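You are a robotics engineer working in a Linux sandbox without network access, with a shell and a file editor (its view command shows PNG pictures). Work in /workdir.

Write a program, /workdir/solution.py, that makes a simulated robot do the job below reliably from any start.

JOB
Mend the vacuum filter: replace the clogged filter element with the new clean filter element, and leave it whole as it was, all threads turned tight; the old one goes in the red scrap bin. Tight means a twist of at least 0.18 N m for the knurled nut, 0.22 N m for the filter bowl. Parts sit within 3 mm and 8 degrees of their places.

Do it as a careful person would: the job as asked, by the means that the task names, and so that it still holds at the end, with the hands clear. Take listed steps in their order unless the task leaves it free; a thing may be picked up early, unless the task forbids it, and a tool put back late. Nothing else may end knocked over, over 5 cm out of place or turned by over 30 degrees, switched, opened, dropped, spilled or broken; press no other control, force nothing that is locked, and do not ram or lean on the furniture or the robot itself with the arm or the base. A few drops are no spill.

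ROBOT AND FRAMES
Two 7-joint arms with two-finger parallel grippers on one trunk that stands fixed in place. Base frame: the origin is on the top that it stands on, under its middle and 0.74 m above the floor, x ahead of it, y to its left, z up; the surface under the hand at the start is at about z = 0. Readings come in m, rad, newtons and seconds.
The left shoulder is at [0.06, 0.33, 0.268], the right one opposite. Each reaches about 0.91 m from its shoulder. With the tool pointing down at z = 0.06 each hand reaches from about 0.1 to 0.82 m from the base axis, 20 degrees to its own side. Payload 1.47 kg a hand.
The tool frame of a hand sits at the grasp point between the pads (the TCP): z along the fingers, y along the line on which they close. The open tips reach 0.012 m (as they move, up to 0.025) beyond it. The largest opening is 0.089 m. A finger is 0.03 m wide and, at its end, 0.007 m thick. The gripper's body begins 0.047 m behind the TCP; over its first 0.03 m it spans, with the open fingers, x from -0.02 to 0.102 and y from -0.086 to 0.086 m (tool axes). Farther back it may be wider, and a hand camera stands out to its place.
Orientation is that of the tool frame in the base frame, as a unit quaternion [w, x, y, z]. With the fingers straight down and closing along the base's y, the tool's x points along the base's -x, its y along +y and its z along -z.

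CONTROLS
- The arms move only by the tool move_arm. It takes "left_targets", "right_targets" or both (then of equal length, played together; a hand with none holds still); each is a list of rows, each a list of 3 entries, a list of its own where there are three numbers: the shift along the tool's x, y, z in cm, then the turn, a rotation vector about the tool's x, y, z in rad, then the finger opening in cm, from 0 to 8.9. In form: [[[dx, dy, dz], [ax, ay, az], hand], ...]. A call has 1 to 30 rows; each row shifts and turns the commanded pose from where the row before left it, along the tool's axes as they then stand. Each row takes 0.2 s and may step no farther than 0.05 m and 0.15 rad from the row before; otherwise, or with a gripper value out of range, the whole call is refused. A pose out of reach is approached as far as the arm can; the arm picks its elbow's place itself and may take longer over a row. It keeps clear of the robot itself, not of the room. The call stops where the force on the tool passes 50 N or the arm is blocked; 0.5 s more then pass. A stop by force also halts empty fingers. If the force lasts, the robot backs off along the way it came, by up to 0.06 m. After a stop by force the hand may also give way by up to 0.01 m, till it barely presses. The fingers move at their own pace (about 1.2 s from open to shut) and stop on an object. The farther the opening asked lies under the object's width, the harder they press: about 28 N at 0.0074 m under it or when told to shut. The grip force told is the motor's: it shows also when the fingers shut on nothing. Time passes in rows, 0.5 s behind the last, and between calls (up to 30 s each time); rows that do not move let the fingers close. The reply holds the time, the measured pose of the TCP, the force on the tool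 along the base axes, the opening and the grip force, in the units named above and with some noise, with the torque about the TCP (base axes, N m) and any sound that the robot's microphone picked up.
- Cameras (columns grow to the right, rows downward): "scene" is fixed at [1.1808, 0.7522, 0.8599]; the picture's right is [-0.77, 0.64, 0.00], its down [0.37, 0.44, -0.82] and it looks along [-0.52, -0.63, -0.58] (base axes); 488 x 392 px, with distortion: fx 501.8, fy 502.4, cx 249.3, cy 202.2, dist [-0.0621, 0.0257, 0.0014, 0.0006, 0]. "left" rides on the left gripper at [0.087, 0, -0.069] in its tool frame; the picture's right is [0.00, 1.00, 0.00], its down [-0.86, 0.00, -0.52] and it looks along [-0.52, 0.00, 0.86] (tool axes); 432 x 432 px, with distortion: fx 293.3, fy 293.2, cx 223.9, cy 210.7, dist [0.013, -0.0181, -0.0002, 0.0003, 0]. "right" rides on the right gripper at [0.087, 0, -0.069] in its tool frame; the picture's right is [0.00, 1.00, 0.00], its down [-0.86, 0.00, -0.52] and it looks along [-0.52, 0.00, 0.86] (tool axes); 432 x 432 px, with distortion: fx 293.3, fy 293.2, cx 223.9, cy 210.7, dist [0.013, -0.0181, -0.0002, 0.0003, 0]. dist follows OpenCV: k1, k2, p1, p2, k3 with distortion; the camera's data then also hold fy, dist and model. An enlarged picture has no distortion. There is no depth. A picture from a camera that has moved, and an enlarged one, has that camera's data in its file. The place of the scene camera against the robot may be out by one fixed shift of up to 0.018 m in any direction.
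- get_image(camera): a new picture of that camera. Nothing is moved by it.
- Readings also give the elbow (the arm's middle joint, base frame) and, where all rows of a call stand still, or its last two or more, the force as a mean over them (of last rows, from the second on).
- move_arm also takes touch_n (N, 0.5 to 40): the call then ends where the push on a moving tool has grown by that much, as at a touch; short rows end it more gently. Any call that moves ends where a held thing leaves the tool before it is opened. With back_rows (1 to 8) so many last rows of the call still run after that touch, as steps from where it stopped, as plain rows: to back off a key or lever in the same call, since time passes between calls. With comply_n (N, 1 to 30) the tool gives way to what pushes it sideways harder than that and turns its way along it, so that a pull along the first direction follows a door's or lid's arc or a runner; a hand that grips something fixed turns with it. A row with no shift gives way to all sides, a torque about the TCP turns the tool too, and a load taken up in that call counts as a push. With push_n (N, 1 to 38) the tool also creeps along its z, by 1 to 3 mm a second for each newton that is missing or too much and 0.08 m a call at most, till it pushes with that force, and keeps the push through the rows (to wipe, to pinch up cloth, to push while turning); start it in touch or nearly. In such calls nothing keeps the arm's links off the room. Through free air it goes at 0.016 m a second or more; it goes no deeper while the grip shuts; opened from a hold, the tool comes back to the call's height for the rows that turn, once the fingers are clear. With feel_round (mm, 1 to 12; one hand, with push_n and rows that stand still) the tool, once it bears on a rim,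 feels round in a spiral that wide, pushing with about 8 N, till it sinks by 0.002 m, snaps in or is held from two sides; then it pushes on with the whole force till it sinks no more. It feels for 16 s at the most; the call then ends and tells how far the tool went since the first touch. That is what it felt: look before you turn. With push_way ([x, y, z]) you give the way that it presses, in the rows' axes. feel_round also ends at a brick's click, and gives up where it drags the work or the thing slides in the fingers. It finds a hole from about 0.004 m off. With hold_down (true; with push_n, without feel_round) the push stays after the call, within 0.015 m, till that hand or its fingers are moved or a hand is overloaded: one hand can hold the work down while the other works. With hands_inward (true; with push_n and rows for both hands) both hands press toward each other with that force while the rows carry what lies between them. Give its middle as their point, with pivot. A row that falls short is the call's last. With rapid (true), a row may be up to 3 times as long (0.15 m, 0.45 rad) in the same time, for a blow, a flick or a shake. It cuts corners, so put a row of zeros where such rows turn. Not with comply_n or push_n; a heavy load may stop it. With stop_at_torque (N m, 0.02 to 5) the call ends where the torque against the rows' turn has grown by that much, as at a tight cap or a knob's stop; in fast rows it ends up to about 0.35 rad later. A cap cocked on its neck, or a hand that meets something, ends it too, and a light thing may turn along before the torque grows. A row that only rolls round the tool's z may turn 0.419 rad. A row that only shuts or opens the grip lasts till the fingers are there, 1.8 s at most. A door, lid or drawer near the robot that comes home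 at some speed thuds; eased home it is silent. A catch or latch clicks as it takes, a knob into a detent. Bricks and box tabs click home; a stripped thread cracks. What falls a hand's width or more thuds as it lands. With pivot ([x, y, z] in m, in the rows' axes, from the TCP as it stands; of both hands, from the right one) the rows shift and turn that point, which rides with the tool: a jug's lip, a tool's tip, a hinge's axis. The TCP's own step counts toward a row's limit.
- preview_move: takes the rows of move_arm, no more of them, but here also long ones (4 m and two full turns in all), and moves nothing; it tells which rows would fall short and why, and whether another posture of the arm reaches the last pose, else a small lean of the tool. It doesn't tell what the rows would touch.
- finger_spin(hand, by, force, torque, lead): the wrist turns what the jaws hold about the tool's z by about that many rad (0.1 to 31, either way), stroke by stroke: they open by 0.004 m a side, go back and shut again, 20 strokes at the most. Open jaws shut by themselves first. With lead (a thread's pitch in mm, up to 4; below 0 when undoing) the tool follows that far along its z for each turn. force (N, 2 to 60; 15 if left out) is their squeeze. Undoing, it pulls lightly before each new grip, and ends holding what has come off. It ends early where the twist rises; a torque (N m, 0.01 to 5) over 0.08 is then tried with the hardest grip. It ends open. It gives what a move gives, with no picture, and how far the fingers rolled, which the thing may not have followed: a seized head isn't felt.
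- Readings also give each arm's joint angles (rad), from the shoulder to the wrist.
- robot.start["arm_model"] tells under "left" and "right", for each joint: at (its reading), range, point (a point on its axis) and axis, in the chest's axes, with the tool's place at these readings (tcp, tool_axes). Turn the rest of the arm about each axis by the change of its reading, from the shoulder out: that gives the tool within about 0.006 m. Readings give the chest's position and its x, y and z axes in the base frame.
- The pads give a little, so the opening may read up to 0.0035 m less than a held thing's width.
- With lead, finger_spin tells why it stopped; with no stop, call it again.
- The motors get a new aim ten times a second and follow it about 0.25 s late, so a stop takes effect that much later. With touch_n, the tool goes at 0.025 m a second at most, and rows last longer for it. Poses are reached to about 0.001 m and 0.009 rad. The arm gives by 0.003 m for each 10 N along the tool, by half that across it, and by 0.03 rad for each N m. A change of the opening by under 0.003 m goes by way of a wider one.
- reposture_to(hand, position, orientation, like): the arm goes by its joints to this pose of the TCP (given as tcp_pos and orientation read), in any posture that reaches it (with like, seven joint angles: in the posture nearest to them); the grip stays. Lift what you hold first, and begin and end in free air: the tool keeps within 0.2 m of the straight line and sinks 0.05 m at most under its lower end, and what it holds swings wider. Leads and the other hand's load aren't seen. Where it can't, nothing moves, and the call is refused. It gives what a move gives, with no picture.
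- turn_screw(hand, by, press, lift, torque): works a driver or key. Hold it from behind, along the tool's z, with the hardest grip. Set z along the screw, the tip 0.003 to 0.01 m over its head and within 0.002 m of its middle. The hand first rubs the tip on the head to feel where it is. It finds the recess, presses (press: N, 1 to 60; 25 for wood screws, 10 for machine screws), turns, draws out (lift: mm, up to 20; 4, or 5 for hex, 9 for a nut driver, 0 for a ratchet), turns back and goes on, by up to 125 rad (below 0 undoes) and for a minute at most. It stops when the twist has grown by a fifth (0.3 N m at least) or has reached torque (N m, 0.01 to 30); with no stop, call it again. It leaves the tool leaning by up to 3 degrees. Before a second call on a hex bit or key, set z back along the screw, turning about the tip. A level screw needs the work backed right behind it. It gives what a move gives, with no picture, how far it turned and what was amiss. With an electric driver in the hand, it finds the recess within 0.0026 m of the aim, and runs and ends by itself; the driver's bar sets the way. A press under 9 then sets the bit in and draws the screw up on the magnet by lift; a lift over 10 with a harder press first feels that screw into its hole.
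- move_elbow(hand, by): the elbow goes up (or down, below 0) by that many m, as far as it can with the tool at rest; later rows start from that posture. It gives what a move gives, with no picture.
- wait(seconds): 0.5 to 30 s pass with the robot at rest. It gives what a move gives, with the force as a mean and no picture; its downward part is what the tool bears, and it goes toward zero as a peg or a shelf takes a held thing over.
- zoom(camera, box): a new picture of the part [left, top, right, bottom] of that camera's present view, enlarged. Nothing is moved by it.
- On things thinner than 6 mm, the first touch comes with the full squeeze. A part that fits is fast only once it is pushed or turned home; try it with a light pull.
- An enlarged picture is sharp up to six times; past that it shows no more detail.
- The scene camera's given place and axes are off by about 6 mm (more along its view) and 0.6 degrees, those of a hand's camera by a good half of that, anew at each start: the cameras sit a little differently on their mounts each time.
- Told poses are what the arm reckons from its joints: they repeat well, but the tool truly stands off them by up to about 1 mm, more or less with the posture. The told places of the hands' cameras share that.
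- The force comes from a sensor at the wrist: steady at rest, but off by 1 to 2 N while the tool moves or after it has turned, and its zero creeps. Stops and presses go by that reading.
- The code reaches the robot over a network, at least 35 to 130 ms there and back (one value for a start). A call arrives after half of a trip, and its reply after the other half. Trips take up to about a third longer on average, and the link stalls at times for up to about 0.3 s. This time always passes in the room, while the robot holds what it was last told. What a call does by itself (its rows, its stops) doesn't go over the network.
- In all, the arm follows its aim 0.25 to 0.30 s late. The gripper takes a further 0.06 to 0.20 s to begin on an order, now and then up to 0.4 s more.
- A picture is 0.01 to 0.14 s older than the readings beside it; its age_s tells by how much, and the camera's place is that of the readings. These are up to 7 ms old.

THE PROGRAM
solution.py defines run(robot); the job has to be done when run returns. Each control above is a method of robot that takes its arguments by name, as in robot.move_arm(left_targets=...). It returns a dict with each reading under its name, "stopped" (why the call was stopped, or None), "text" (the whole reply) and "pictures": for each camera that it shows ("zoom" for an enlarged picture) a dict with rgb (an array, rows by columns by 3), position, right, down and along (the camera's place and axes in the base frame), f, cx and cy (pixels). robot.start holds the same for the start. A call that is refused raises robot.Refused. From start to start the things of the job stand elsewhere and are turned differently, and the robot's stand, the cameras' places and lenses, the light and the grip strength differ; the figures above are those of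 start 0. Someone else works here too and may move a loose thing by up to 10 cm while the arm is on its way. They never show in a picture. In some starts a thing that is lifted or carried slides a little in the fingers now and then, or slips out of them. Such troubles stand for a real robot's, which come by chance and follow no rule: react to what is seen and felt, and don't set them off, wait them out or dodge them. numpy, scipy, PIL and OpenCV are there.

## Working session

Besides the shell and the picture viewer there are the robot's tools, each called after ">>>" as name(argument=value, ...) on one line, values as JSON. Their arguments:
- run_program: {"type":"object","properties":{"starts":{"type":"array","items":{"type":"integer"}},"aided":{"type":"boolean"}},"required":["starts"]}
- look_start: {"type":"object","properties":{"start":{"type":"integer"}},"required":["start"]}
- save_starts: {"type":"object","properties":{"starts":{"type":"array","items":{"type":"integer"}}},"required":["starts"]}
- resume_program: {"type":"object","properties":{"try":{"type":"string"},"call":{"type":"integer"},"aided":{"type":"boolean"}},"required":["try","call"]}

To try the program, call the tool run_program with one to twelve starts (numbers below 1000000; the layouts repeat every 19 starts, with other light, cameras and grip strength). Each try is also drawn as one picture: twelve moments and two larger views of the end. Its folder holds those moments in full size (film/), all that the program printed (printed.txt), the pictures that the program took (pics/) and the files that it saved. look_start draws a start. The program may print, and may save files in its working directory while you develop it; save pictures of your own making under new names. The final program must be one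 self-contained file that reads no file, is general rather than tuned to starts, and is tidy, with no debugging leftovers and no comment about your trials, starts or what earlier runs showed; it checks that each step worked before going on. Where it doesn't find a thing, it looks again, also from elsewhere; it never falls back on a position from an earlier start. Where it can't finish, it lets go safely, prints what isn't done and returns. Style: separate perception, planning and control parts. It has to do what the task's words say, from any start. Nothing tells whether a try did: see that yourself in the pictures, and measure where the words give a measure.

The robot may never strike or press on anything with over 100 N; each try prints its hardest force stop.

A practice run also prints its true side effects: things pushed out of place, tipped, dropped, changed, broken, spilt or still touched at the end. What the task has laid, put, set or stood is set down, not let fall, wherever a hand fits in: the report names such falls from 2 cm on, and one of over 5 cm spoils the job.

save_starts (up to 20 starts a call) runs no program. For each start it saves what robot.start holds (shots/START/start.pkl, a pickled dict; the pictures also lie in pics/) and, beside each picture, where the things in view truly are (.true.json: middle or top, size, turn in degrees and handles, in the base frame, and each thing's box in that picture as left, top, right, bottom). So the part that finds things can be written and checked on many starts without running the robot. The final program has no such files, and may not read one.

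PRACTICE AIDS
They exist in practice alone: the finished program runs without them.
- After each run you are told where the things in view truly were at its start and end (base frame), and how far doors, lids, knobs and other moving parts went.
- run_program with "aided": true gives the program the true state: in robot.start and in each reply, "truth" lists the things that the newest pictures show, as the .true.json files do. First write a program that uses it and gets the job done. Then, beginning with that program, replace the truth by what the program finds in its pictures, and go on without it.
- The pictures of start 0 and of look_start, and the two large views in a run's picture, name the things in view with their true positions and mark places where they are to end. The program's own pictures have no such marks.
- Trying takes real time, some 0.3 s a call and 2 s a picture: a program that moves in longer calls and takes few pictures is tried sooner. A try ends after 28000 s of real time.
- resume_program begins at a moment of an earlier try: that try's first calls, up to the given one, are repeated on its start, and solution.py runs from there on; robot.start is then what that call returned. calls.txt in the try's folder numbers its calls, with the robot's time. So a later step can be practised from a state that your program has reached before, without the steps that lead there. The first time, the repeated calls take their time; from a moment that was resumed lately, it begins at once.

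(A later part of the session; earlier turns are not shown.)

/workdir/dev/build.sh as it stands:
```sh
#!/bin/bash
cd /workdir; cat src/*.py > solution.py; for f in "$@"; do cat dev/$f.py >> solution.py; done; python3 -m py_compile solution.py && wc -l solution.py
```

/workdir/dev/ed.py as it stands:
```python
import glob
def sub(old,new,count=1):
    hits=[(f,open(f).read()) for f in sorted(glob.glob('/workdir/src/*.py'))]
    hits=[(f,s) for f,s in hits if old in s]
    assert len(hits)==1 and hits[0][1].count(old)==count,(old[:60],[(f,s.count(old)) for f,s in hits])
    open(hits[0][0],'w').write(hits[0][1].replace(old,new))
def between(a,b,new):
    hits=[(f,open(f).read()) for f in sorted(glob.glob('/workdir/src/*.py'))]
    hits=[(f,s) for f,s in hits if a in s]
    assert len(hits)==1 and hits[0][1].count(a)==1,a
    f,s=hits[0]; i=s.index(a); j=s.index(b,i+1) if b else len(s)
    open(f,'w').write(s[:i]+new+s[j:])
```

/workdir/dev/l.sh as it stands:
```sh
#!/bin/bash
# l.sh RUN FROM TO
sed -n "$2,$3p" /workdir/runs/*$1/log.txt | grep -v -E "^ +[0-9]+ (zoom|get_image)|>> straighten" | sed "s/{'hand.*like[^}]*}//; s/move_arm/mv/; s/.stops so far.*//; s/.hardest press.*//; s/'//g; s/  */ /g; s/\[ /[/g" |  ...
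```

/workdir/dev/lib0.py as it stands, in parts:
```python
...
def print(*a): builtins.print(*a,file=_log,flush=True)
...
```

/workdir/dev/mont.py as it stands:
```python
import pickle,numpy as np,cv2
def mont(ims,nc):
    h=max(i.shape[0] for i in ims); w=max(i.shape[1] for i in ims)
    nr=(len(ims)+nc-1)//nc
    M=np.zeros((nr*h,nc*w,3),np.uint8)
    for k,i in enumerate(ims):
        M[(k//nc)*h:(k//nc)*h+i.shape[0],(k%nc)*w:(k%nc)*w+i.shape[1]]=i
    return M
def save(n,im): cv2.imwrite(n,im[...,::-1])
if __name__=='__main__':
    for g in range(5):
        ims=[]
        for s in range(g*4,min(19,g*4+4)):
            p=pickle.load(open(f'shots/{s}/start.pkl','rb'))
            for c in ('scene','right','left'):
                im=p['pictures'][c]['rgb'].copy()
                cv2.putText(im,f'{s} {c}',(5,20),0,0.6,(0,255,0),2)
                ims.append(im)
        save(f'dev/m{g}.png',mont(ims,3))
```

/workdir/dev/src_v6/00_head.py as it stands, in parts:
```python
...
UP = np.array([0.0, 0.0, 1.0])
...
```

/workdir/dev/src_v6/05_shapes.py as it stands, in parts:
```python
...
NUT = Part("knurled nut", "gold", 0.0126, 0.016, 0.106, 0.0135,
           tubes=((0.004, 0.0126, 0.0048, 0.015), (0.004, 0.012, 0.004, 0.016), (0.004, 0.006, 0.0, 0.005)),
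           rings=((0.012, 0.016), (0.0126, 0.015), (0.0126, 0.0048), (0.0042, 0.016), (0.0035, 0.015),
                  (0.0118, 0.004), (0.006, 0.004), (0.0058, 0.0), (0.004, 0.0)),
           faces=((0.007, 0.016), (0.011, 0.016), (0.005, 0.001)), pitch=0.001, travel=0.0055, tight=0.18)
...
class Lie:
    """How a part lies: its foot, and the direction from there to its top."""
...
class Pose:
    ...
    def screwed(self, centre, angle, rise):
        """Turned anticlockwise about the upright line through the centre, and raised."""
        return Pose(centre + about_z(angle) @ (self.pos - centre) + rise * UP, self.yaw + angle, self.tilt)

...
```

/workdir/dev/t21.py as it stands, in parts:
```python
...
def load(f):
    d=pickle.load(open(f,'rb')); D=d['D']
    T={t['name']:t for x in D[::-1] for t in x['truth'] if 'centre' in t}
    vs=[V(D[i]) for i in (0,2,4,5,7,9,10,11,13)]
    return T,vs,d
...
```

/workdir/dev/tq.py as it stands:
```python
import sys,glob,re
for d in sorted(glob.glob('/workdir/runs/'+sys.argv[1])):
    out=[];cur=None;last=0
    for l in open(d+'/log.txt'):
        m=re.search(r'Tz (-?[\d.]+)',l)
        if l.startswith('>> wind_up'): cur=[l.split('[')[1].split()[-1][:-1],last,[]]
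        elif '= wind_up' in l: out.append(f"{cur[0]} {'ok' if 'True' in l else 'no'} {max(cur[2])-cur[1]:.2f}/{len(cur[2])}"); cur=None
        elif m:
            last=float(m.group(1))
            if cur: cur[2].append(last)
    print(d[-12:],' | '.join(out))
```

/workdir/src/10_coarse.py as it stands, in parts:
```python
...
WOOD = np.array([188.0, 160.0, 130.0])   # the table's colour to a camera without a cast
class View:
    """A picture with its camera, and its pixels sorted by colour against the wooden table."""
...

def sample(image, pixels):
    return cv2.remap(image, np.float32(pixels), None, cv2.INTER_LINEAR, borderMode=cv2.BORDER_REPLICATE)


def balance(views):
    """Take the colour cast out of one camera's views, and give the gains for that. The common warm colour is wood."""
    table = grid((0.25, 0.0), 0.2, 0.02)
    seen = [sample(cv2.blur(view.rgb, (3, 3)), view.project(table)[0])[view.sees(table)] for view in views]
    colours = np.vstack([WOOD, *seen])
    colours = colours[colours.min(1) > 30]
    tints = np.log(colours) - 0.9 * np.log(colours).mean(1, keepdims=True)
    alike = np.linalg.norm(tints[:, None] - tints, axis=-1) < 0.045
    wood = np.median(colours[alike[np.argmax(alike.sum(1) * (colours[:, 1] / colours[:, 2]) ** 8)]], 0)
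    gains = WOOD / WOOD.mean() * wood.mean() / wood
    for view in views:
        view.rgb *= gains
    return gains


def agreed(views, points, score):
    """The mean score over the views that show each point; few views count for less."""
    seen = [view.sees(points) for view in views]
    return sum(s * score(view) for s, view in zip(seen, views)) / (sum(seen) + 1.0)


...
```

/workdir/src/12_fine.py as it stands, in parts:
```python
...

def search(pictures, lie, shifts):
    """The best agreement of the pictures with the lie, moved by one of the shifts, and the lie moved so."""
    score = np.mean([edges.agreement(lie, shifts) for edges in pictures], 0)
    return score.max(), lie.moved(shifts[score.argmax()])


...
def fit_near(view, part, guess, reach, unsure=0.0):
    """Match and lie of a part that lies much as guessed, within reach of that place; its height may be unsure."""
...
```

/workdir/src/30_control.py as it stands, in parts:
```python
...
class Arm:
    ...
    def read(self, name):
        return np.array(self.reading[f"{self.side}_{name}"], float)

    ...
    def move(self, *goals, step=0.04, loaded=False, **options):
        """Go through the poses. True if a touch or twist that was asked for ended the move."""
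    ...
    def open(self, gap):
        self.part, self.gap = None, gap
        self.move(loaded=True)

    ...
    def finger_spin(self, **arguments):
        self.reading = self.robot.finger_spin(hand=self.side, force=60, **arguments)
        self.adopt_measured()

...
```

```bash
cd /workdir/dev && cat > e47.py <<'E'
from ed import *
between('def sample(image, pixels):','def agreed(','''def balance(views):
    """Take the colour cast out of one camera's views, whose widespread warm colour is wood. Gives the gains for that."""
    colours = 1 + np.vstack([cv2.resize(view.rgb, (20, 20), interpolation=cv2.INTER_AREA).reshape(-1, 3) for view in views])
    tints = np.log(colours) - 0.9 * np.log(colours).mean(1, keepdims=True)
    alike = (np.linalg.norm(tints[:, None] - tints, axis=-1) < 0.045) & (colours.min(1) > 0.4 * colours.mean())
    share = alike.mean(1)
    wood = np.median(colours[alike[np.argmax((share - 0.1 * share.max()) * (colours[:, 1] / colours[:, 2]) ** 10)]], 0)
    gains = WOOD / WOOD.mean() * wood.mean() / wood
    for view in views:
        view.rgb *= gains
    return gains


''')
sub('''def search(pictures, lie, shifts):''','''def sample(image, pixels):
    return cv2.remap(image, np.float32(pixels), None, cv2.INTER_LINEAR, borderMode=cv2.BORDER_REPLICATE)


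def search(pictures, lie, shifts):''')
E
python3 e47.py; cat > c10.py <<'E'
from sol import *
D=pickle.load(open('/tmp/c2.pkl','rb'))
def info(views):
    g=balance(views); return np.mean([v.colours['wood'].mean() for v in views]),*g
S_=[(p.split('/')[-2],pickle.load(open(p,'rb'))['pictures']) for p in sorted(glob.glob('/workdir/shots/*/start.pkl'))]
for c in('left','right','scene','single'):
    if c=='scene': sets=[(n,[View(p[c])]) for n,p in S_+[(o['run'],o['start']) for o in D]]
    elif c=='single': sets=[(n,[View(p[k])]) for n,p in S_ for k in('left','right')]
    else: sets=[(o['run'],[View(p,0,h) for cc,p,h in o['wide'] if cc==c][:4]) for o in D]
    A=np.array([info(v) for _,v in sets]); print(c,A.min(0),A.max(0),[f'{sets[i][0][-4:]}:{A[i,1]/A[i,3]:.2f}' for i in np.argsort(A[:,1]/A[:,3])[-4:]])
    del sets
M=[]
for o in D:
    c=o['zoom'][0][0]; g=balance([View(p,0,h) for cc,p,h in o['wide'] if cc==c][:4])
    m=[fit_near(View(p,gains=g),NUT,Lie(x[1:4]/1e3,UP),.003,.007)[0] for (c,p),x in zip(o['zoom'][:3],o['fits'])]
    M.append((min(m),min(x[0] for x in o['fits'][:3]),o['run']))
print([(round(float(a),2),round(float(b),2),c[-3:]) for a,b,c in sorted(M)[:5]+[m for m in M if m[2].endswith('294')]])
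E
python3 c10.py; cd ..; dev/build.sh wrap; python3 -c "print([(s,s%19) for s in (5108,5046,5044,5008,5093,5012,5021,5034,5003,5080,5051,5018,5081,5076)])"
```

```text
left [0.374 0.887 0.986 0.923] [0.683 1.069 1.058 1.133] ['t230:1.10', 't217:1.13', 't190:1.15', 't280:1.16']
right [0.279 0.926 0.985 0.93 ] [0.662 1.056 1.027 1.106] ['t299:1.11', 't279:1.12', 't190:1.12', 't234:1.13']
scene [0.215 0.887 0.956 0.866] [0.585 1.172 1.039 1.161] ['2:1.17', 't234:1.17', '5046:1.17', 't224:1.35']
single [0.145 0.913 0.962 0.824] [0.761 1.221 1.033 1.122] ['5117:1.18', '5093:1.21', '5046:1.22', '5108:1.48']
[(0.01, 0.02, '121'), (0.68, 0.56, '114'), (0.73, 0.72, '239'), (0.73, 0.76, '201'), (0.74, 0.73, '235'), (0.79, 0.4, '294')]
1890 solution.py
[(5108, 16), (5046, 11), (5044, 9), (5008, 11), (5093, 1), (5012, 15), (5021, 5), (5034, 18), (5003, 6), (5080, 7), (5051, 16), (5018, 2), (5081, 8), (5076, 3)]
```

>>> run_program(starts=[294,5108,5046,5044,5008,5093,5021,5034,5080,5051,5018,5076])

```text
start 294: the program ran to its end; ended at 552 s after 337 calls; force stops 0; side effects: none; picture: runs/046_start294/film.png
truly, at the start (base frame, m): clean filter element middle [0.12, -0.118, 0.028], turned 5.0 degrees; baffle cap middle [0.226, -0.042, 0.1], turned -135.0 degrees; knurled nut middle [0.226, -0.042, 0.114], turned -135.0 degrees; filter bowl middle [0.226, -0.042, 0.088], turned -135.0 degrees; clogged filter element middle [0.226, -0.042, 0.07], turned -135.0 degrees; red scrap bin top [0.353, 0.044, 0.003], turned -174.0 degrees; red scrap bin middle [0.351, 0.057, 0.038], turned -174.0 degrees; leaflet middle [0.393, -0.265, 0.133], turned -143.0 degrees
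truly, at the end (base frame, m): clean filter element middle [0.226, -0.043, 0.07], turned 21.0 degrees; baffle cap middle [0.226, -0.042, 0.1], turned 178.0 degrees; knurled nut middle [0.226, -0.042, 0.114], turned 71.0 degrees; filter bowl middle [0.226, -0.042, 0.088], turned 10.0 degrees; clogged filter element middle [0.354, 0.039, 0.031], turned -152.0 degrees; red scrap bin top [0.353, 0.044, 0.003], turned -174.0 degrees; red scrap bin middle [0.351, 0.057, 0.038], turned -174.0 degrees; leaflet middle [0.393, -0.265, 0.133], turned -143.0 degrees
!! put_on the knurled nut slipped out of the fingers
The element is changed, nut and bowl are tight, and the old element is in the bin.

start 5108: the program ran to its end; ended at 595 s after 378 calls; force stops 0; side effects: none; picture: runs/046_start5108/film.png
truly, at the start (base frame, m): clean filter element middle [0.481, -0.087, 0.028], turned 172.0 degrees; baffle cap middle [0.58, -0.04, 0.1], turned 180.0 degrees; knurled nut middle [0.58, -0.04, 0.114], turned 180.0 degrees; filter bowl middle [0.58, -0.04, 0.088], turned 180.0 degrees; clogged filter element middle [0.58, -0.04, 0.07], turned -180.0 degrees; leaflet middle [0.636, -0.286, 0.133], turned -164.0 degrees
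truly, at the end (base frame, m): clean filter element middle [0.58, -0.04, 0.07], turned -164.0 degrees; baffle cap middle [0.58, -0.04, 0.1], turned -69.0 degrees; knurled nut middle [0.58, -0.04, 0.114], turned -45.0 degrees; filter bowl middle [0.58, -0.04, 0.088], turned -46.0 degrees; clogged filter element middle [0.76, 0.06, 0.031], turned 92.0 degrees; red scrap bin middle [0.746, 0.077, 0.038], turned -159.0 degrees; leaflet middle [0.636, -0.286, 0.133], turned -164.0 degrees
The element is changed, nut and bowl are tight, and the old element is in the bin.

start 5046: the program ran to its end; ended at 538 s after 318 calls; force stops 0; side effects: none; picture: runs/046_start5046/film.png
truly, at the start (base frame, m): clean filter element middle [0.1, -0.097, 0.028], turned -174.0 degrees; baffle cap middle [0.297, 0.028, 0.1], turned -135.0 degrees; knurled nut middle [0.297, 0.028, 0.114], turned -135.0 degrees; filter bowl middle [0.297, 0.028, 0.088], turned -135.0 degrees; clogged filter element middle [0.297, 0.028, 0.07], turned -135.0 degrees; red scrap bin top [0.432, 0.267, 0.003], turned -164.0 degrees; leaflet middle [0.445, -0.168, 0.133], turned -115.0 degrees; red scrap bin middle [0.428, 0.28, 0.038], turned -164.0 degrees
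truly, at the end (base frame, m): clean filter element middle [0.297, 0.028, 0.07], turned -141.0 degrees; baffle cap middle [0.297, 0.028, 0.1], turned -152.0 degrees; knurled nut middle [0.297, 0.028, 0.114], turned 62.0 degrees; filter bowl middle [0.297, 0.028, 0.088], turned 5.0 degrees; clogged filter element middle [0.429, 0.261, 0.031], turned 160.0 degrees; red scrap bin top [0.432, 0.267, 0.003], turned -164.0 degrees; leaflet middle [0.445, -0.168, 0.133], turned -115.0 degrees; red scrap bin middle [0.428, 0.28, 0.038], turned -164.0 degrees
The element is changed, nut and bowl are tight, and the old element is in the bin.

start 5044: the program ran to its end; ended at 529 s after 312 calls; force stops 0; side effects: none; picture: runs/046_start5044/film.png
truly, at the start (base frame, m): clean filter element middle [0.12, -0.118, 0.028], turned 5.0 degrees; baffle cap middle [0.226, -0.042, 0.1], turned -135.0 degrees; knurled nut middle [0.226, -0.042, 0.114], turned -135.0 degrees; filter bowl middle [0.226, -0.042, 0.088], turned -135.0 degrees; clogged filter element middle [0.226, -0.042, 0.07], turned -135.0 degrees; red scrap bin top [0.353, 0.044, 0.003], turned -174.0 degrees; leaflet middle [0.393, -0.265, 0.133], turned -143.0 degrees; red scrap bin middle [0.351, 0.057, 0.038], turned -174.0 degrees
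truly, at the end (base frame, m): clean filter element middle [0.227, -0.043, 0.07], turned 21.0 degrees; baffle cap middle [0.227, -0.043, 0.1], turned 175.0 degrees; knurled nut middle [0.226, -0.042, 0.114], turned 76.0 degrees; filter bowl middle [0.226, -0.042, 0.088], turned 10.0 degrees; clogged filter element middle [0.351, 0.039, 0.031], turned -153.0 degrees; red scrap bin top [0.353, 0.044, 0.003], turned -174.0 degrees; red scrap bin middle [0.351, 0.057, 0.038], turned -174.0 degrees; leaflet middle [0.393, -0.265, 0.133], turned -143.0 degrees
The element is changed, nut and bowl are tight, and the old element is in the bin.

start 5008: the program ran to its end; ended at 530 s after 316 calls; force stops 0; side effects: none; picture: runs/046_start5008/film.png
truly, at the start (base frame, m): clean filter element middle [0.1, -0.097, 0.028], turned -174.0 degrees; baffle cap middle [0.297, 0.028, 0.1], turned -135.0 degrees; knurled nut middle [0.297, 0.028, 0.114], turned -135.0 degrees; filter bowl middle [0.297, 0.028, 0.088], turned -135.0 degrees; clogged filter element middle [0.297, 0.028, 0.07], turned -135.0 degrees; red scrap bin top [0.432, 0.267, 0.003], turned -164.0 degrees; leaflet middle [0.445, -0.168, 0.133], turned -115.0 degrees; red scrap bin middle [0.428, 0.28, 0.038], turned -164.0 degrees
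truly, at the end (base frame, m): clean filter element middle [0.297, 0.028, 0.07], turned -141.0 degrees; baffle cap middle [0.297, 0.028, 0.1], turned -153.0 degrees; knurled nut middle [0.297, 0.028, 0.114], turned 79.0 degrees; filter bowl middle [0.297, 0.028, 0.088], turned 6.0 degrees; clogged filter element middle [0.43, 0.261, 0.031], turned 160.0 degrees; red scrap bin top [0.432, 0.267, 0.003], turned -164.0 degrees; leaflet middle [0.445, -0.168, 0.133], turned -115.0 degrees; red scrap bin middle [0.428, 0.28, 0.038], turned -164.0 degrees
The element is changed, nut and bowl are tight, and the old element is in the bin.

start 5093: the program ran to its end; ended at 573 s after 346 calls; force stops 0; side effects: none; picture: runs/046_start5093/film.png
truly, at the start (base frame, m): clean filter element middle [0.527, 0.042, 0.028], turned -81.0 degrees; baffle cap middle [0.58, -0.04, 0.1], turned 180.0 degrees; knurled nut middle [0.58, -0.04, 0.114], turned 180.0 degrees; filter bowl middle [0.58, -0.04, 0.088], turned 180.0 degrees; clogged filter element middle [0.58, -0.04, 0.07], turned -180.0 degrees; red scrap bin top [0.726, -0.014, 0.003], turned -163.0 degrees; leaflet middle [0.691, -0.272, 0.133], turned -162.0 degrees
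truly, at the end (base frame, m): clean filter element middle [0.58, -0.04, 0.07], turned -84.0 degrees; baffle cap middle [0.58, -0.04, 0.1], turned -132.0 degrees; knurled nut middle [0.58, -0.04, 0.114], turned 37.0 degrees; filter bowl middle [0.58, -0.04, 0.088], turned -49.0 degrees; clogged filter element middle [0.732, -0.011, 0.031], turned -87.0 degrees; red scrap bin top [0.726, -0.014, 0.003], turned -163.0 degrees; red scrap bin middle [0.722, -0.002, 0.038], turned -163.0 degrees; leaflet middle [0.691, -0.272, 0.133], turned -162.0 degrees
!! pick_up the clean element is not where it was
The element is changed, nut and bowl are tight, and the old element is in the bin.

start 5021: the program ran to its end; ended at 531 s after 308 calls; force stops 0; side effects: none; picture: runs/046_start5021/film.png
truly, at the start (base frame, m): clean filter element middle [0.519, -0.107, 0.028], turned 29.0 degrees; baffle cap middle [0.39, -0.07, 0.1], turned -90.0 degrees; knurled nut middle [0.39, -0.07, 0.114], turned -90.0 degrees; filter bowl middle [0.39, -0.07, 0.088], turned -90.0 degrees; clogged filter element middle [0.39, -0.07, 0.07], turned -90.0 degrees; red scrap bin top [0.239, 0.077, 0.003], turned -62.0 degrees; red scrap bin middle [0.227, 0.071, 0.038], turned -62.0 degrees; leaflet middle [0.679, 0.005, 0.133], turned -83.0 degrees
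truly, at the end (base frame, m): clean filter element middle [0.39, -0.069, 0.07], turned 42.0 degrees; baffle cap middle [0.39, -0.07, 0.1], turned -101.0 degrees; knurled nut middle [0.39, -0.07, 0.114], turned 131.0 degrees; filter bowl middle [0.39, -0.07, 0.088], turned 51.0 degrees; clogged filter element middle [0.25, 0.071, 0.031], turned -136.0 degrees; red scrap bin top [0.239, 0.077, 0.003], turned -62.0 degrees; red scrap bin middle [0.227, 0.071, 0.038], turned -62.0 degrees; leaflet middle [0.679, 0.005, 0.133], turned -83.0 degrees
The element is changed, nut and bowl are tight, and the old element is in the bin.

start 5034: the program ran to its end; ended at 661 s after 408 calls; force stops 0; side effects: none; picture: runs/046_start5034/film.png
truly, at the start (base frame, m): clean filter element middle [0.47, -0.062, 0.028], turned -159.0 degrees; baffle cap middle [0.58, -0.04, 0.1], turned 180.0 degrees; knurled nut middle [0.58, -0.04, 0.114], turned 180.0 degrees; filter bowl middle [0.58, -0.04, 0.088], turned 180.0 degrees; clogged filter element middle [0.58, -0.04, 0.07], turned -180.0 degrees; red scrap bin top [0.861, 0.05, 0.003], turned 163.0 degrees; leaflet middle [0.629, -0.257, 0.133], turned -169.0 degrees
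truly, at the end (base frame, m): clean filter element middle [0.58, -0.04, 0.07], turned -145.0 degrees; baffle cap middle [0.58, -0.04, 0.1], turned 169.0 degrees; knurled nut middle [0.58, -0.04, 0.114], turned 50.0 degrees; filter bowl middle [0.58, -0.04, 0.088], turned -49.0 degrees; clogged filter element middle [0.869, 0.05, 0.031], turned 116.0 degrees; red scrap bin top [0.861, 0.05, 0.003], turned 163.0 degrees; leaflet middle [0.629, -0.257, 0.133], turned -169.0 degrees; red scrap bin middle [0.865, 0.063, 0.038], turned 163.0 degrees
!! put_on the knurled nut slipped out of the fingers
!! pick_up the fingers do not get round the knurled nut
!! set_down the knurled nut slipped out of the fingers
The element is changed, nut and bowl are tight, and the old element is in the bin.

start 5080: the program ran to its end; ended at 684 s after 392 calls; force stops 0; side effects: none; picture: runs/046_start5080/film.png
truly, at the start (base frame, m): clean filter element middle [0.031, -0.082, 0.028], turned 27.0 degrees; baffle cap middle [0.14, 0.08, 0.1], turned -90.0 degrees; knurled nut middle [0.14, 0.08, 0.114], turned -90.0 degrees; filter bowl middle [0.14, 0.08, 0.088], turned -90.0 degrees; clogged filter element middle [0.14, 0.08, 0.07], turned -90.0 degrees; red scrap bin top [0.021, 0.201, 0.003], turned -82.0 degrees; leaflet middle [0.39, 0.2, 0.133], turned -96.0 degrees
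truly, at the end (base frame, m): clean filter element middle [0.14, 0.08, 0.07], turned 9.0 degrees; baffle cap middle [0.14, 0.08, 0.1], turned -140.0 degrees; knurled nut middle [0.14, 0.08, 0.114], turned 112.0 degrees; filter bowl middle [0.14, 0.08, 0.088], turned 58.0 degrees; clogged filter element middle [0.027, 0.203, 0.031], turned -129.0 degrees; red scrap bin top [0.021, 0.201, 0.003], turned -82.0 degrees; red scrap bin middle [0.008, 0.199, 0.038], turned -82.0 degrees; leaflet middle [0.39, 0.2, 0.133], turned -96.0 degrees
The element is changed, nut and bowl are tight, and the old element is in the bin.

start 5051: the program ran to its end; ended at 521 s after 314 calls; force stops 0; side effects: none; picture: runs/046_start5051/film.png
truly, at the start (base frame, m): clean filter element middle [0.481, -0.087, 0.028], turned 172.0 degrees; baffle cap middle [0.58, -0.04, 0.1], turned 180.0 degrees; knurled nut middle [0.58, -0.04, 0.114], turned 180.0 degrees; filter bowl middle [0.58, -0.04, 0.088], turned 180.0 degrees; clogged filter element middle [0.58, -0.04, 0.07], turned -180.0 degrees; red scrap bin top [0.751, 0.065, 0.003], turned -159.0 degrees; leaflet middle [0.636, -0.286, 0.133], turned -164.0 degrees
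truly, at the end (base frame, m): clean filter element middle [0.58, -0.04, 0.07], turned -177.0 degrees; baffle cap middle [0.58, -0.04, 0.1], turned -167.0 degrees; knurled nut middle [0.58, -0.04, 0.114], turned 17.0 degrees; filter bowl middle [0.58, -0.04, 0.088], turned -48.0 degrees; clogged filter element middle [0.744, 0.054, 0.031], turned -81.0 degrees; red scrap bin top [0.751, 0.065, 0.003], turned -159.0 degrees; red scrap bin middle [0.746, 0.077, 0.038], turned -159.0 degrees; leaflet middle [0.636, -0.286, 0.133], turned -164.0 degrees
The element is changed, nut and bowl are tight, and the old element is in the bin.

start 5018: the program ran to its end; ended at 598 s after 357 calls; force stops 0; side effects: none; picture: runs/046_start5018/film.png
truly, at the start (base frame, m): clean filter element middle [0.191, -0.025, 0.028], turned 159.0 degrees; baffle cap middle [0.29, 0.18, 0.1], turned -90.0 degrees; knurled nut middle [0.29, 0.18, 0.114], turned -90.0 degrees; filter bowl middle [0.29, 0.18, 0.088], turned -90.0 degrees; clogged filter element middle [0.29, 0.18, 0.07], turned -90.0 degrees; red scrap bin top [0.301, 0.442, 0.003], turned -91.0 degrees; leaflet middle [0.561, 0.057, 0.133], turned -95.0 degrees; red scrap bin middle [0.288, 0.443, 0.038], turned -91.0 degrees
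truly, at the end (base frame, m): clean filter element middle [0.29, 0.18, 0.07], turned -164.0 degrees; baffle cap middle [0.29, 0.18, 0.1], turned -169.0 degrees; knurled nut middle [0.29, 0.18, 0.114], turned 116.0 degrees; filter bowl middle [0.29, 0.18, 0.088], turned 56.0 degrees; clogged filter element middle [0.311, 0.442, 0.031], turned -25.0 degrees; red scrap bin top [0.301, 0.442, 0.003], turned -91.0 degrees; leaflet middle [0.561, 0.057, 0.133], turned -95.0 degrees; red scrap bin middle [0.288, 0.443, 0.038], turned -91.0 degrees
!! pick_up the baffle cap is not where it was
The element is changed, nut and bowl are tight, and the old element is in the bin.

start 5076: the program ran to its end; ended at 569 s after 358 calls; force stops 0; side effects: none; picture: runs/046_start5076/film.png
truly, at the start (base frame, m): clean filter element middle [0.163, -0.254, 0.028], turned -131.0 degrees; baffle cap middle [0.29, -0.07, 0.1], turned -90.0 degrees; knurled nut middle [0.29, -0.07, 0.114], turned -90.0 degrees; filter bowl middle [0.29, -0.07, 0.088], turned -90.0 degrees; clogged filter element middle [0.29, -0.07, 0.07], turned -90.0 degrees; leaflet middle [0.546, 0.027, 0.133], turned -109.0 degrees; red scrap bin middle [0.227, 0.222, 0.038], turned -117.0 degrees
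truly, at the end (base frame, m): clean filter element middle [0.29, -0.07, 0.07], turned -119.0 degrees; baffle cap middle [0.29, -0.07, 0.1], turned -90.0 degrees; knurled nut middle [0.29, -0.07, 0.114], turned 125.0 degrees; filter bowl middle [0.29, -0.07, 0.088], turned 55.0 degrees; clogged filter element middle [0.244, 0.21, 0.031], turned 145.0 degrees; red scrap bin top [0.238, 0.216, 0.003], turned -117.0 degrees; leaflet middle [0.546, 0.027, 0.133], turned -109.0 degrees; red scrap bin middle [0.227, 0.222, 0.038], turned -117.0 degrees
The element is changed, nut and bowl are tight, and the old element is in the bin.
```

```bash
cd /workdir && python3 dev/tq.py '046*' | cut -c1-150; python3 dev/tq.py '039*' | cut -c1-150 | tail -12; n=$(grep -n '!!' runs/046_start5034/log.txt | head -1 | cut -d: -f1); W=150 dev/l.sh 046_start5034 $((n-6)) $((n+130)) | grep -v -E "reposture|reachable" | sed 's/ Tz.*gap/ gap/; s/ q \[.*//' | head -75
```

```text
046_start294 nut no 0.02/4 | nut ok 0.34/4 | bowl no 0.04/4 | bowl ok 0.57/3
46_start5008 nut ok 0.29/15 | bowl ok 0.65/4
46_start5018 nut ok 0.31/15 | bowl ok 0.89/3
46_start5021 nut ok 0.29/15 | bowl ok 0.54/3
46_start5034 nut no 0.01/4 | nut no 0.05/4 | nut no 0.22/9 | nut ok 0.37/10 | bowl ok 1.04/4
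46_start5044 nut ok 0.30/15 | bowl ok 0.68/4
46_start5046 nut ok 0.32/15 | bowl ok 0.87/4
46_start5051 nut ok 0.31/15 | bowl ok 0.89/3
46_start5076 nut no 0.02/4 | nut ok 0.28/15 | bowl ok 0.82/4
46_start5080 nut no 0.33/15 | nut ok 0.25/15 | bowl no 0.03/4 | bowl ok 0.62/3
46_start5093 nut no 0.02/4 | nut ok 0.31/15 | bowl ok 0.66/3
46_start5108 nut no 0.02/4 | nut no 0.29/13 | nut no 0.31/15 | nut no 0.26/9 | nut ok 0.30/15 | bowl ok 0.60/4
039_start290 nut no 0.35/15 | nut ok 0.37/5 | bowl no 0.03/4 | bowl ok 0.74/3
039_start291 nut ok 0.27/15 | bowl ok 0.57/3
039_start292 nut ok 0.36/15 | bowl ok 0.41/4
039_start293 nut no 0.08/4 | nut no 0.24/6 | nut no 0.27/15 | nut ok 0.27/15 | bowl ok 0.42/4
039_start294 
039_start295 nut no 0.05/4 | nut ok 0.39/1 | bowl ok 0.77/4
039_start296 nut ok 0.31/15 | bowl ok 0.67/4
039_start297 nut ok 0.28/15 | bowl ok 0.43/5
039_start298 nut no 0.34/15 | nut no 0.27/15 | nut ok 0.42/3 | bowl no 0.02/4 | bowl ok 0.90/4
039_start299 nut ok 0.29/15 | bowl ok 0.66/3
039_start303 nut ok 0.34/15 | bowl ok 0.66/4
039_start304 nut ok 0.29/15 | bowl ok 0.53/4
 = grip Lie[0.1 0. 26.1][-0. 0. -1.]
 218 368.5 l mv 2 {touch_n: 12} [579. 99.3 34.9] F [0.2, -0.2, -0.6] gap 0.0252 25.9
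 219 369.3 l mv 1 [578.8 99.7 47.1] F [0.0, -0.1, -0.5] gap 0.0252 26.4
>> put_on []
 221 372.3 l mv 12 [577.2 -0.9 157.6] F [-0.1, -1.2, -0.3] gap 0.0151 0.1
!! put_on Lost(the knurled nut slipped out of the fingers)
 222 373.4 l mv 2 [577.3 0.7 163.7] F [0.2, 0.1, -0.1] gap 0.0151 0.0
>> locate [knurled nut]
 223 375.9 l mv 7 [564.9 12. 309.2] F [0.5, 0.4, 0.6] gap 0.0888 0.1
 = suspects [[.,.,.]] [[0.5792 -0.0403 0.124 ],[0.5772 0.0191 0.03 ],[0.3212 0.3391 0.05 ],[0.2972 0.3591 0.03 ]] 0.8s
>> examine [knurled nut,[0.5792 -0.0403 0.124 ]]
 229 384.4 l mv 2 [549.9 -14.7 310.2] F [-0.3, -0.6, -0.9] gap 0.0888 0.2
 = fit_anyhow [knurled nut] [0.1800,Lie[593.4 -20.7 124.1][-0.84 -0.54 0. ]] 7.3s
 = examine [knurled nut] [0.1800,Lie[593.4 -20.7 124.1][-0.84 -0.54 0. ]] 7.5s
>> examine [knurled nut,[0.5772 0.0191 0.03 ]]
 235 400.4 l mv 6 [574.2 25.7 189.4] F [0.4, 0.2, 0.2] gap 0.0888 0.0
 = fit_anyhow [knurled nut] [0.9071,Lie[578.3 19.1 0. ][-0. 0. 1.]] 1.5s
 = examine [knurled nut] [0.9071,Lie[578.3 19.1 0. ][-0. 0. 1.]] 1.8s
>> install [knurled nut]
>> fetch [knurled nut,left,0.0000]
>> pick_up [knurled nut,left,0.0000]
 243 413.2 l mv 1 [576.6 22. 189.6] F [-0.5, -0.5, -0.7] gap 0.0444 0.1
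 245 419.9 l mv 2 [578.4 19.3 151.6] F [0.2, 0.6, 0.8] gap 0.0444 0.1
 = fit_near [knurled nut] [0.9079,Lie[578.8 17.8 0. ][-0. 0. 1.]] 0.2s
 247 421.0 l mv 1 [578.5 17.9 152.5] F [0.2, 0.5, 0.5] gap 0.0444 0.1
 248 427.1 l mv 26 {touch_n: 4} [578.7 17.7 30.7] F [0.3, 0.0, 0.5] gap 0.0444 0.0
 = fit_near [knurled nut] [0.9668,Lie[578.5 19.7 0. ][-0. 0. 1.]] 0.2s
!! pick_up Trouble(the fingers do not get round the knurled nut)
 250 428.9 l mv 4 [578.8 17.6 152.4] F [-0.2, 0.1, -0.3] gap 0.0444 0.1
>> install [knurled nut]
>> fetch [knurled nut,left,0.0000]
>> pick_up [knurled nut,left,0.0000]
 253 432.9 l mv 5 [578.7 32.2 127.8] F [-0.7, -0.4, -0.6] gap 0.0444 0.1
 = fit_near [knurled nut] [0.9286,Lie[578.6 18.3 0. ][-0. 0. 1.]] 0.2s
 255 434.0 l mv 1 [578.4 30.6 127. ] F [-0.8, -0.1, -0.8] gap 0.0444 0.0
 256 438.7 l mv 20 {touch_n: 4} [578.8 30.9 29.6] F [0.0, -0.2, 0.1] gap 0.0444 0.0
 = fit_near [knurled nut] [0.9197,Lie[578.4 18.6 0. ][-0. 0. 1.]] 0.2s
 258 440.3 l mv 1 [578.7 30.8 29.6] F [-0.2, -0.1, 0.2] gap 0.026 27.1
>> lift [knurled nut,Lie[578.4 18.6 0. ][-0. 0. 1.]]
>> take [knurled nut,Lie[578.4 18.6 0. ][-0. 0. 1.]]
 = grip Lie[1.8 -0. 32. ][-0.43 -0. -0.9 ]
 259 441.4 l mv 2 {touch_n: 12} [578.8 30.7 37.5] F [-0.1, 0.1, -0.5] gap 0.026 26.5
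 260 442.8 l mv 4 [578.4 30.8 132.5] F [-0.1, -0.1, -0.7] gap 0.026 26.8
>> put_down_for [left]
>> put_aside [left]
 262 446.8 l mv 9 [577.7 111.3 50.3] F [-0.2, -0.2, -0.2] gap 0.0248 0.3
 = fit_held [knurled nut] [0.5905,Lie[576.8 101.4 3. ][0. 0. 1.]] 0.7s
>> take [knurled nut,Lie[576.8 101.4 3. ][0. 0. 1.]]
 = grip Lie[11.8 -0. 46.9][-0.43 -0. -0.9 ]
>> set_down [Pose[577.8 111.8 29.6],1.68,-0.45,0.0442]
 264 448.3 l mv 11 {touch_n: 3} [577.7 111.2 49.9] F [0.2, 0.1, -0.1] gap 0.0156 0.1
!! set_down Lost(the knurled nut slipped out of the fingers)
 265 449.3 l mv 2 [577.5 111.4 126.2] F [0.0, -0.2, -0.5] gap 0.0156 0.1
>> locate [knurled nut]
 266 452.1 l mv 9 [580.4 110.2 310.3] F [0.6, 0.3, 1.0] gap 0.0888 0.1
 = suspects [[.,.,.]] [[0.5777 0.0952 0.01 ]] 0.8s
>> examine [knurled nut,[0.5777 0.0952 0.01 ]]
 272 461.4 l mv 5 [579.9 95.1 169.2] F [0.3, -0.8, -0.2] gap 0.0888 0.0
 = fit_anyhow [knurled nut] [0.9454,Lie[577.2 96.5 0. ][0. 0. 1.]] 1.3s
 = examine [knurled nut] [0.9454,Lie[577.2 96.5 0. ][0. 0. 1.]] 1.6s
>> install [knurled nut]
>> fetch [knurled nut,left,0.0000]
>> pick_up [knurled nut,left,0.0000]
 280 473.5 l mv 5 [577.1 96.4 124.8] F [0.5, 0.0, 0.7] gap 0.0444 0.0
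 = fit_near [knurled nut] [0.8772,Lie[577.8 95.9 0. ][0. 0. 1.]] 0.2s
 282 474.6 l mv 1 [577.4 96.4 124.9] F [0.5, 0.0, 0.6] gap 0.0444 0.0
 283 479.2 l mv 20 {touch_n: 4} [578.1 95.7 27.2] F [-0.1, -0.1, 0.1] gap 0.0444 0.0
 = fit_near [knurled nut] [0.9594,Lie[576.7 97.4 0. ][0. 0. 1.]] 0.2s
 285 480.2 l mv 1 {touch_n: 4} [576.4 97.5 26. ] F [-0.1, -0.2, 0.2] gap 0.0444 0.0
 286 481.7 l mv 1 [576.4 97.5 26. ] F [0.0, 0.2, 0.1] gap 0.026 26.3
>> lift [knurled nut,Lie[576.7 97.4 0. ][0. 0. 1.]]
>> take [knurled nut,Lie[576.7 97.4 0. ][0. 0. 1.]]
 = grip Lie[-0.3 0. 26. ][0. -0. -1.]
 287 482.7 l mv 2 {touch_n: 12} [576.4 97.6 34.1] F [0.0, -0.2, -0.9] gap 0.026 25.7
 288 483.5 l mv 1 [576. 97.7 46.7] F [0.0, 0.0, -0.6] gap 0.026 26.0
```

```bash
cd /workdir && cat dev/tq.py | head -30; python3 - <<'E'
import re
for run in ('046_start5080','046_start5108','039_start293'):
    L=open(f'/workdir/runs/{run}/log.txt').read().split('\n'); on=False
    for i,l in enumerate(L):
        if l.startswith('>> wind_up [kn'): on=True; T=[re.search(r'Tz (\S+)',L[i-1]).group(1),'|']
        elif on and '= wind_up' in l: on=False; print(run[-4:],' '.join(T),l.split(']')[1][:6])
        elif on:
            m=re.search(r'Tz (\S+)',l)
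            if m: T.append(m.group(1))
            if 'finger_spin' in l: T.append(l[l.index(' el '):][:230])
E
```

```text
import sys,glob,re
for d in sorted(glob.glob('/workdir/runs/'+sys.argv[1])):
    out=[];cur=None;last=0
    for l in open(d+'/log.txt'):
        m=re.search(r'Tz (-?[\d.]+)',l)
        if l.startswith('>> wind_up'): cur=[l.split('[')[1].split()[-1][:-1],last,[]]
        elif '= wind_up' in l: out.append(f"{cur[0]} {'ok' if 'True' in l else 'no'} {max(cur[2])-cur[1]:.2f}/{len(cur[2])}"); cur=None
        elif m:
            last=float(m.group(1))
            if cur: cur[2].append(last)
    print(d[-12:],' | '.join(out))
5080 -0.02 | 0.17 0.09 0.12 0.31 0.27 0.21 0.13 0.1 0.3 0.25 0.24 0.14 0.1 0.25 0.0  el 0.01 {'fingers rolled': 2.007, 'strokes': 2}  False
5080 0.07 | 0.23 0.15 0.1 0.24 0.32 0.22 0.19 0.12 0.17 0.32 0.26 0.2 0.16 0.11 0.0  el 0.01 {'stopped': 'the twist at the wrist rose to the torque asked for', 'fingers rolled': 0.017, 'strokes': 2}  True 
5108 0.0 | 0.02 0.01 0.02 0.01  False
5108 0.04 | 0.05 0.29 0.28 0.27 0.17 0.1 0.21 0.33 0.22 0.17 0.13 0.07 0.17  False
5108 -0.01 | 0.11 0.24 0.3 0.27 0.21 0.1 0.09 0.3 0.25 0.17 0.15 0.04 0.25 0.28 -0.01  el 0.04 {'fingers rolled': 2.007, 'strokes': 2}  False
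5108 0.04 | 0.17 0.11 0.24 0.3 0.21 0.13 0.07 0.06 0.11  False
5108 0.04 | 0.17 0.07 0.24 0.31 0.23 0.19 0.08 0.18 0.34 0.29 0.23 0.12 0.15 0.21 0.0  el 0.0 {'stopped': 'the twist at the wrist rose to the torque asked for', 'fingers rolled': 0.035, 'strokes': 2}  True 
t293 -0.01 | 0.03 0.04 0.05 0.07  False
t293 0.11 | 0.35 0.29 0.24 0.2 0.12 0.25  False
t293 0.08 | 0.2 0.14 0.26 0.3 0.23 0.2 0.13 0.16 0.35 0.28 0.24 0.19 0.06 0.27 -0.03  el 0.03 {'fingers rolled': 2.007, 'strokes': 3}  False
t293 0.12 | 0.2 0.09 0.39 0.35 0.26 0.2 0.03 0.33 0.34 0.27 0.22 0.14 0.28 0.34 0.02  el 0.02 {'stopped': 'the twist at the wrist rose to the torque asked for', 'fingers rolled': 0.367, 'strokes': 2}  True 
```

```bash
cd /workdir && grep -h -o -i -E "crack[a-z ]*|strip[a-z ]*" runs/*/log.txt runs/*/printed.txt | sort | uniq -c; python3 - <<'E'
import re,glob
R=[]
for d in sorted(glob.glob('/workdir/runs/*/log.txt')):
    L=open(d).read().split('\n'); on=False; last=[]
    for i,l in enumerate(L):
        m=re.search(r'Tz (\S+)',l)
        if l.startswith('>> wind_up [fi'): on=True; T=[]; pre=last[-5:]
        elif on and '= wind_up' in l: on=False; R.append((max(T),d.split('/')[-2],pre,T))
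        elif on and m: T.append(float(m.group(1)))
        if m: last.append(float(m.group(1)))
R.sort(reverse=True)
for r in R[:8]+R[30:34]: print(r[1:])
print(sorted(max(r[2]) for r in R)[-8:])
E
```

```text
('046_start5034', [-0.17, -0.01, 0.0, 0.0, 0.0], [0.23, 0.32, 0.39, 1.04])
('032_start222', [-0.19, 0.0, 0.0, 0.0, -0.01], [0.26, 0.34, 0.4, 0.97])
('039_start298', [0.05, -0.16, 0.0, 0.0, 0.03], [0.26, 0.3, 0.39, 0.93])
('036_start242', [-0.28, -0.01, 0.01, 0.01, 0.04], [0.33, 0.4, 0.93])
('027_start192', [0.01, -0.02, 0.02, 0.0, 0.01], [0.34, 0.38, 0.93])
('046_start5051', [0.0, 0.05, 0.0, 0.0, 0.01], [0.34, 0.4, 0.9])
('046_start5018', [0.01, 0.09, -0.01, -0.01, 0.01], [0.32, 0.4, 0.9])
('036_start253', [-0.02, 0.12, 0.03, 0.01, 0.0], [0.27, 0.36, 0.39, 0.88])
('027_start199', [0.02, -0.12, 0.01, 0.0, 0.03], [0.18, 0.28, 0.38, 0.4, 0.76])
('035_start235', [-0.27, 0.01, 0.0, 0.0, 0.0], [0.41, 0.75])
('034_start216', [0.0, -0.28, 0.0, 0.0, 0.0], [0.34, 0.4, 0.75])
('039_start290', [0.06, -0.15, 0.07, -0.01, 0.0], [0.29, 0.4, 0.74])
[0.08, 0.09, 0.09, 0.09, 0.1, 0.12, 0.16, 0.16]
```

```bash
cd /workdir/dev && cat > e48.py <<'E'
from ed import *
between('''        rest, twists = arm.read("torque")[2], []''','''        arm.finger_spin(by=2.0, torque''','''        rest, twists = arm.read("torque")[2], [0.0]
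        for _ in range(18):
            turn = 0.04 if twists[-1] > 1.3 * part.tight else 0.1
            arm.move(arm.pose.screwed(self.bench.stud, -turn, 0), loaded=True)
            twists.append(arm.read("torque")[2] - rest)
            if twists[-1] > 2 * part.tight or min(twists[-8:]) > 1.3 * part.tight:
                return True
            if len(twists) > 4 and max(twists[-5:]) < 0.8 * part.tight:
                return False
''')
E
python3 e48.py; cd ..; cat dev/abuse.py | cut -c1-200; dev/build.sh wrap abuse
```

```text
# ---- development: injected drops
_rng=np.random.default_rng(); _drops={}; _PDROP=0.8; _MAXDROP=1; _PARTS=(BOWL,NUT,CAP,NEW,OLD); _step=[0]; _due=[None]; _live=[False]
_move=Arm.move; _rows=Arm.rows; _take=Arm.take
def _tk(s,part,lie):
    if not s.part:
        _due[0]=_rng.uniform(0.03,0.3) if part in _PARTS and _drops.get((_step[0],part),0)<_MAXDROP and _rng.random()<_PDROP else None
    _take(s,part,lie)
def _mv(s,*goals,**k):
    _live[0]=True
    try: return _move(s,*goals,**k)
    finally: _live[0]=False
def _rw(s,poses,gap):
    rows=_rows(s,poses,gap)
    if _live[0] and s.part and _due[0] is not None:
        for k,r in enumerate(rows):
            _due[0]-=np.linalg.norm(r[0])/100
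            if _due[0]<0:
                _due[0]=None; k=max(k-2,0); key=(_step[0],s.part); _drops[key]=_drops.get(key,0)+1
                rows+= [[[0,0,0],[0,0,0],rows[-1][2]] for _ in range(min(30-len(rows),max(0,k+8-len(rows))))]
                for r in rows[k:k+5]: r[2]=round(200*s.part.radius+0.5,2)
                _p('!! INJECT',s.part.name,k,len(rows)); break
    return rows
Arm.move=_mv; Arm.rows=_rw; Arm.take=_tk
_att=Job.attempt
def _attempt(s,step): _step[0]+=1; return _att(s,step)
Job.attempt=_attempt
_TN={BOWL:'filter bowl',NUT:'knurled nut',CAP:'baffle cap',NEW:'clean filter element',OLD:'clogged filter element'}
_sus=Bench.suspects; _px=[None]; _ds=open('ds.pkl','wb'); _loc=Job.locate; _nf=[0]
def _suspects(s,views,part,tried=()):
    r=_sus(s,views,part,tried); T=_px[0] and _px[0]._T.get(_TN[part])
    if T:
        e=[int(1e3*apart(p,np.array(T[0]))) for p in r]; _p('## suspects',part.name,T,e)
        _pk.dump(('wide',part.name,T,[{k:v for k,v in vars(w).items() if k!='colours'} for w in views],s.lost[part],s.stud),_ds); _ds.flush()
        if T[0][2]<-0.1: raise RuntimeError('on the floor')
    return r
def _locate(s,*a):
    try: return _loc(s,*a)
    except Trouble as t:
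        if 'not to be found' in str(t): raise RuntimeError('not found') from None
        raise
_fa=fit_anyhow
def fit_anyhow(views,part,middle,floor):
    m,lie=_fa(views,part,middle,floor); T=_px[0]._T.get(_TN[part])
    if T:
        _pk.dump(('zoom',part.name,T,[{k:v for k,v in vars(w).items() if k!='colours'} for w in views],middle,floor),_ds); _ds.flush()
        _p(f'## fit {part.name} {m:.2f} err {np.round((lie.middle(part)-T[0])*1e3)} tilt {np.degrees(np.arccos(np.clip(lie.axis[2],-1,1))):.0f} true {T[1]}')
    return m,lie
_ini=Job.__init__
def _init(s,robot): _px[0]=robot; _ini(s,robot)
Job.__init__=_init; Bench.suspects=_suspects; Job.locate=_locate; TRIES=6; _QUIET=True
1943 solution.py
```

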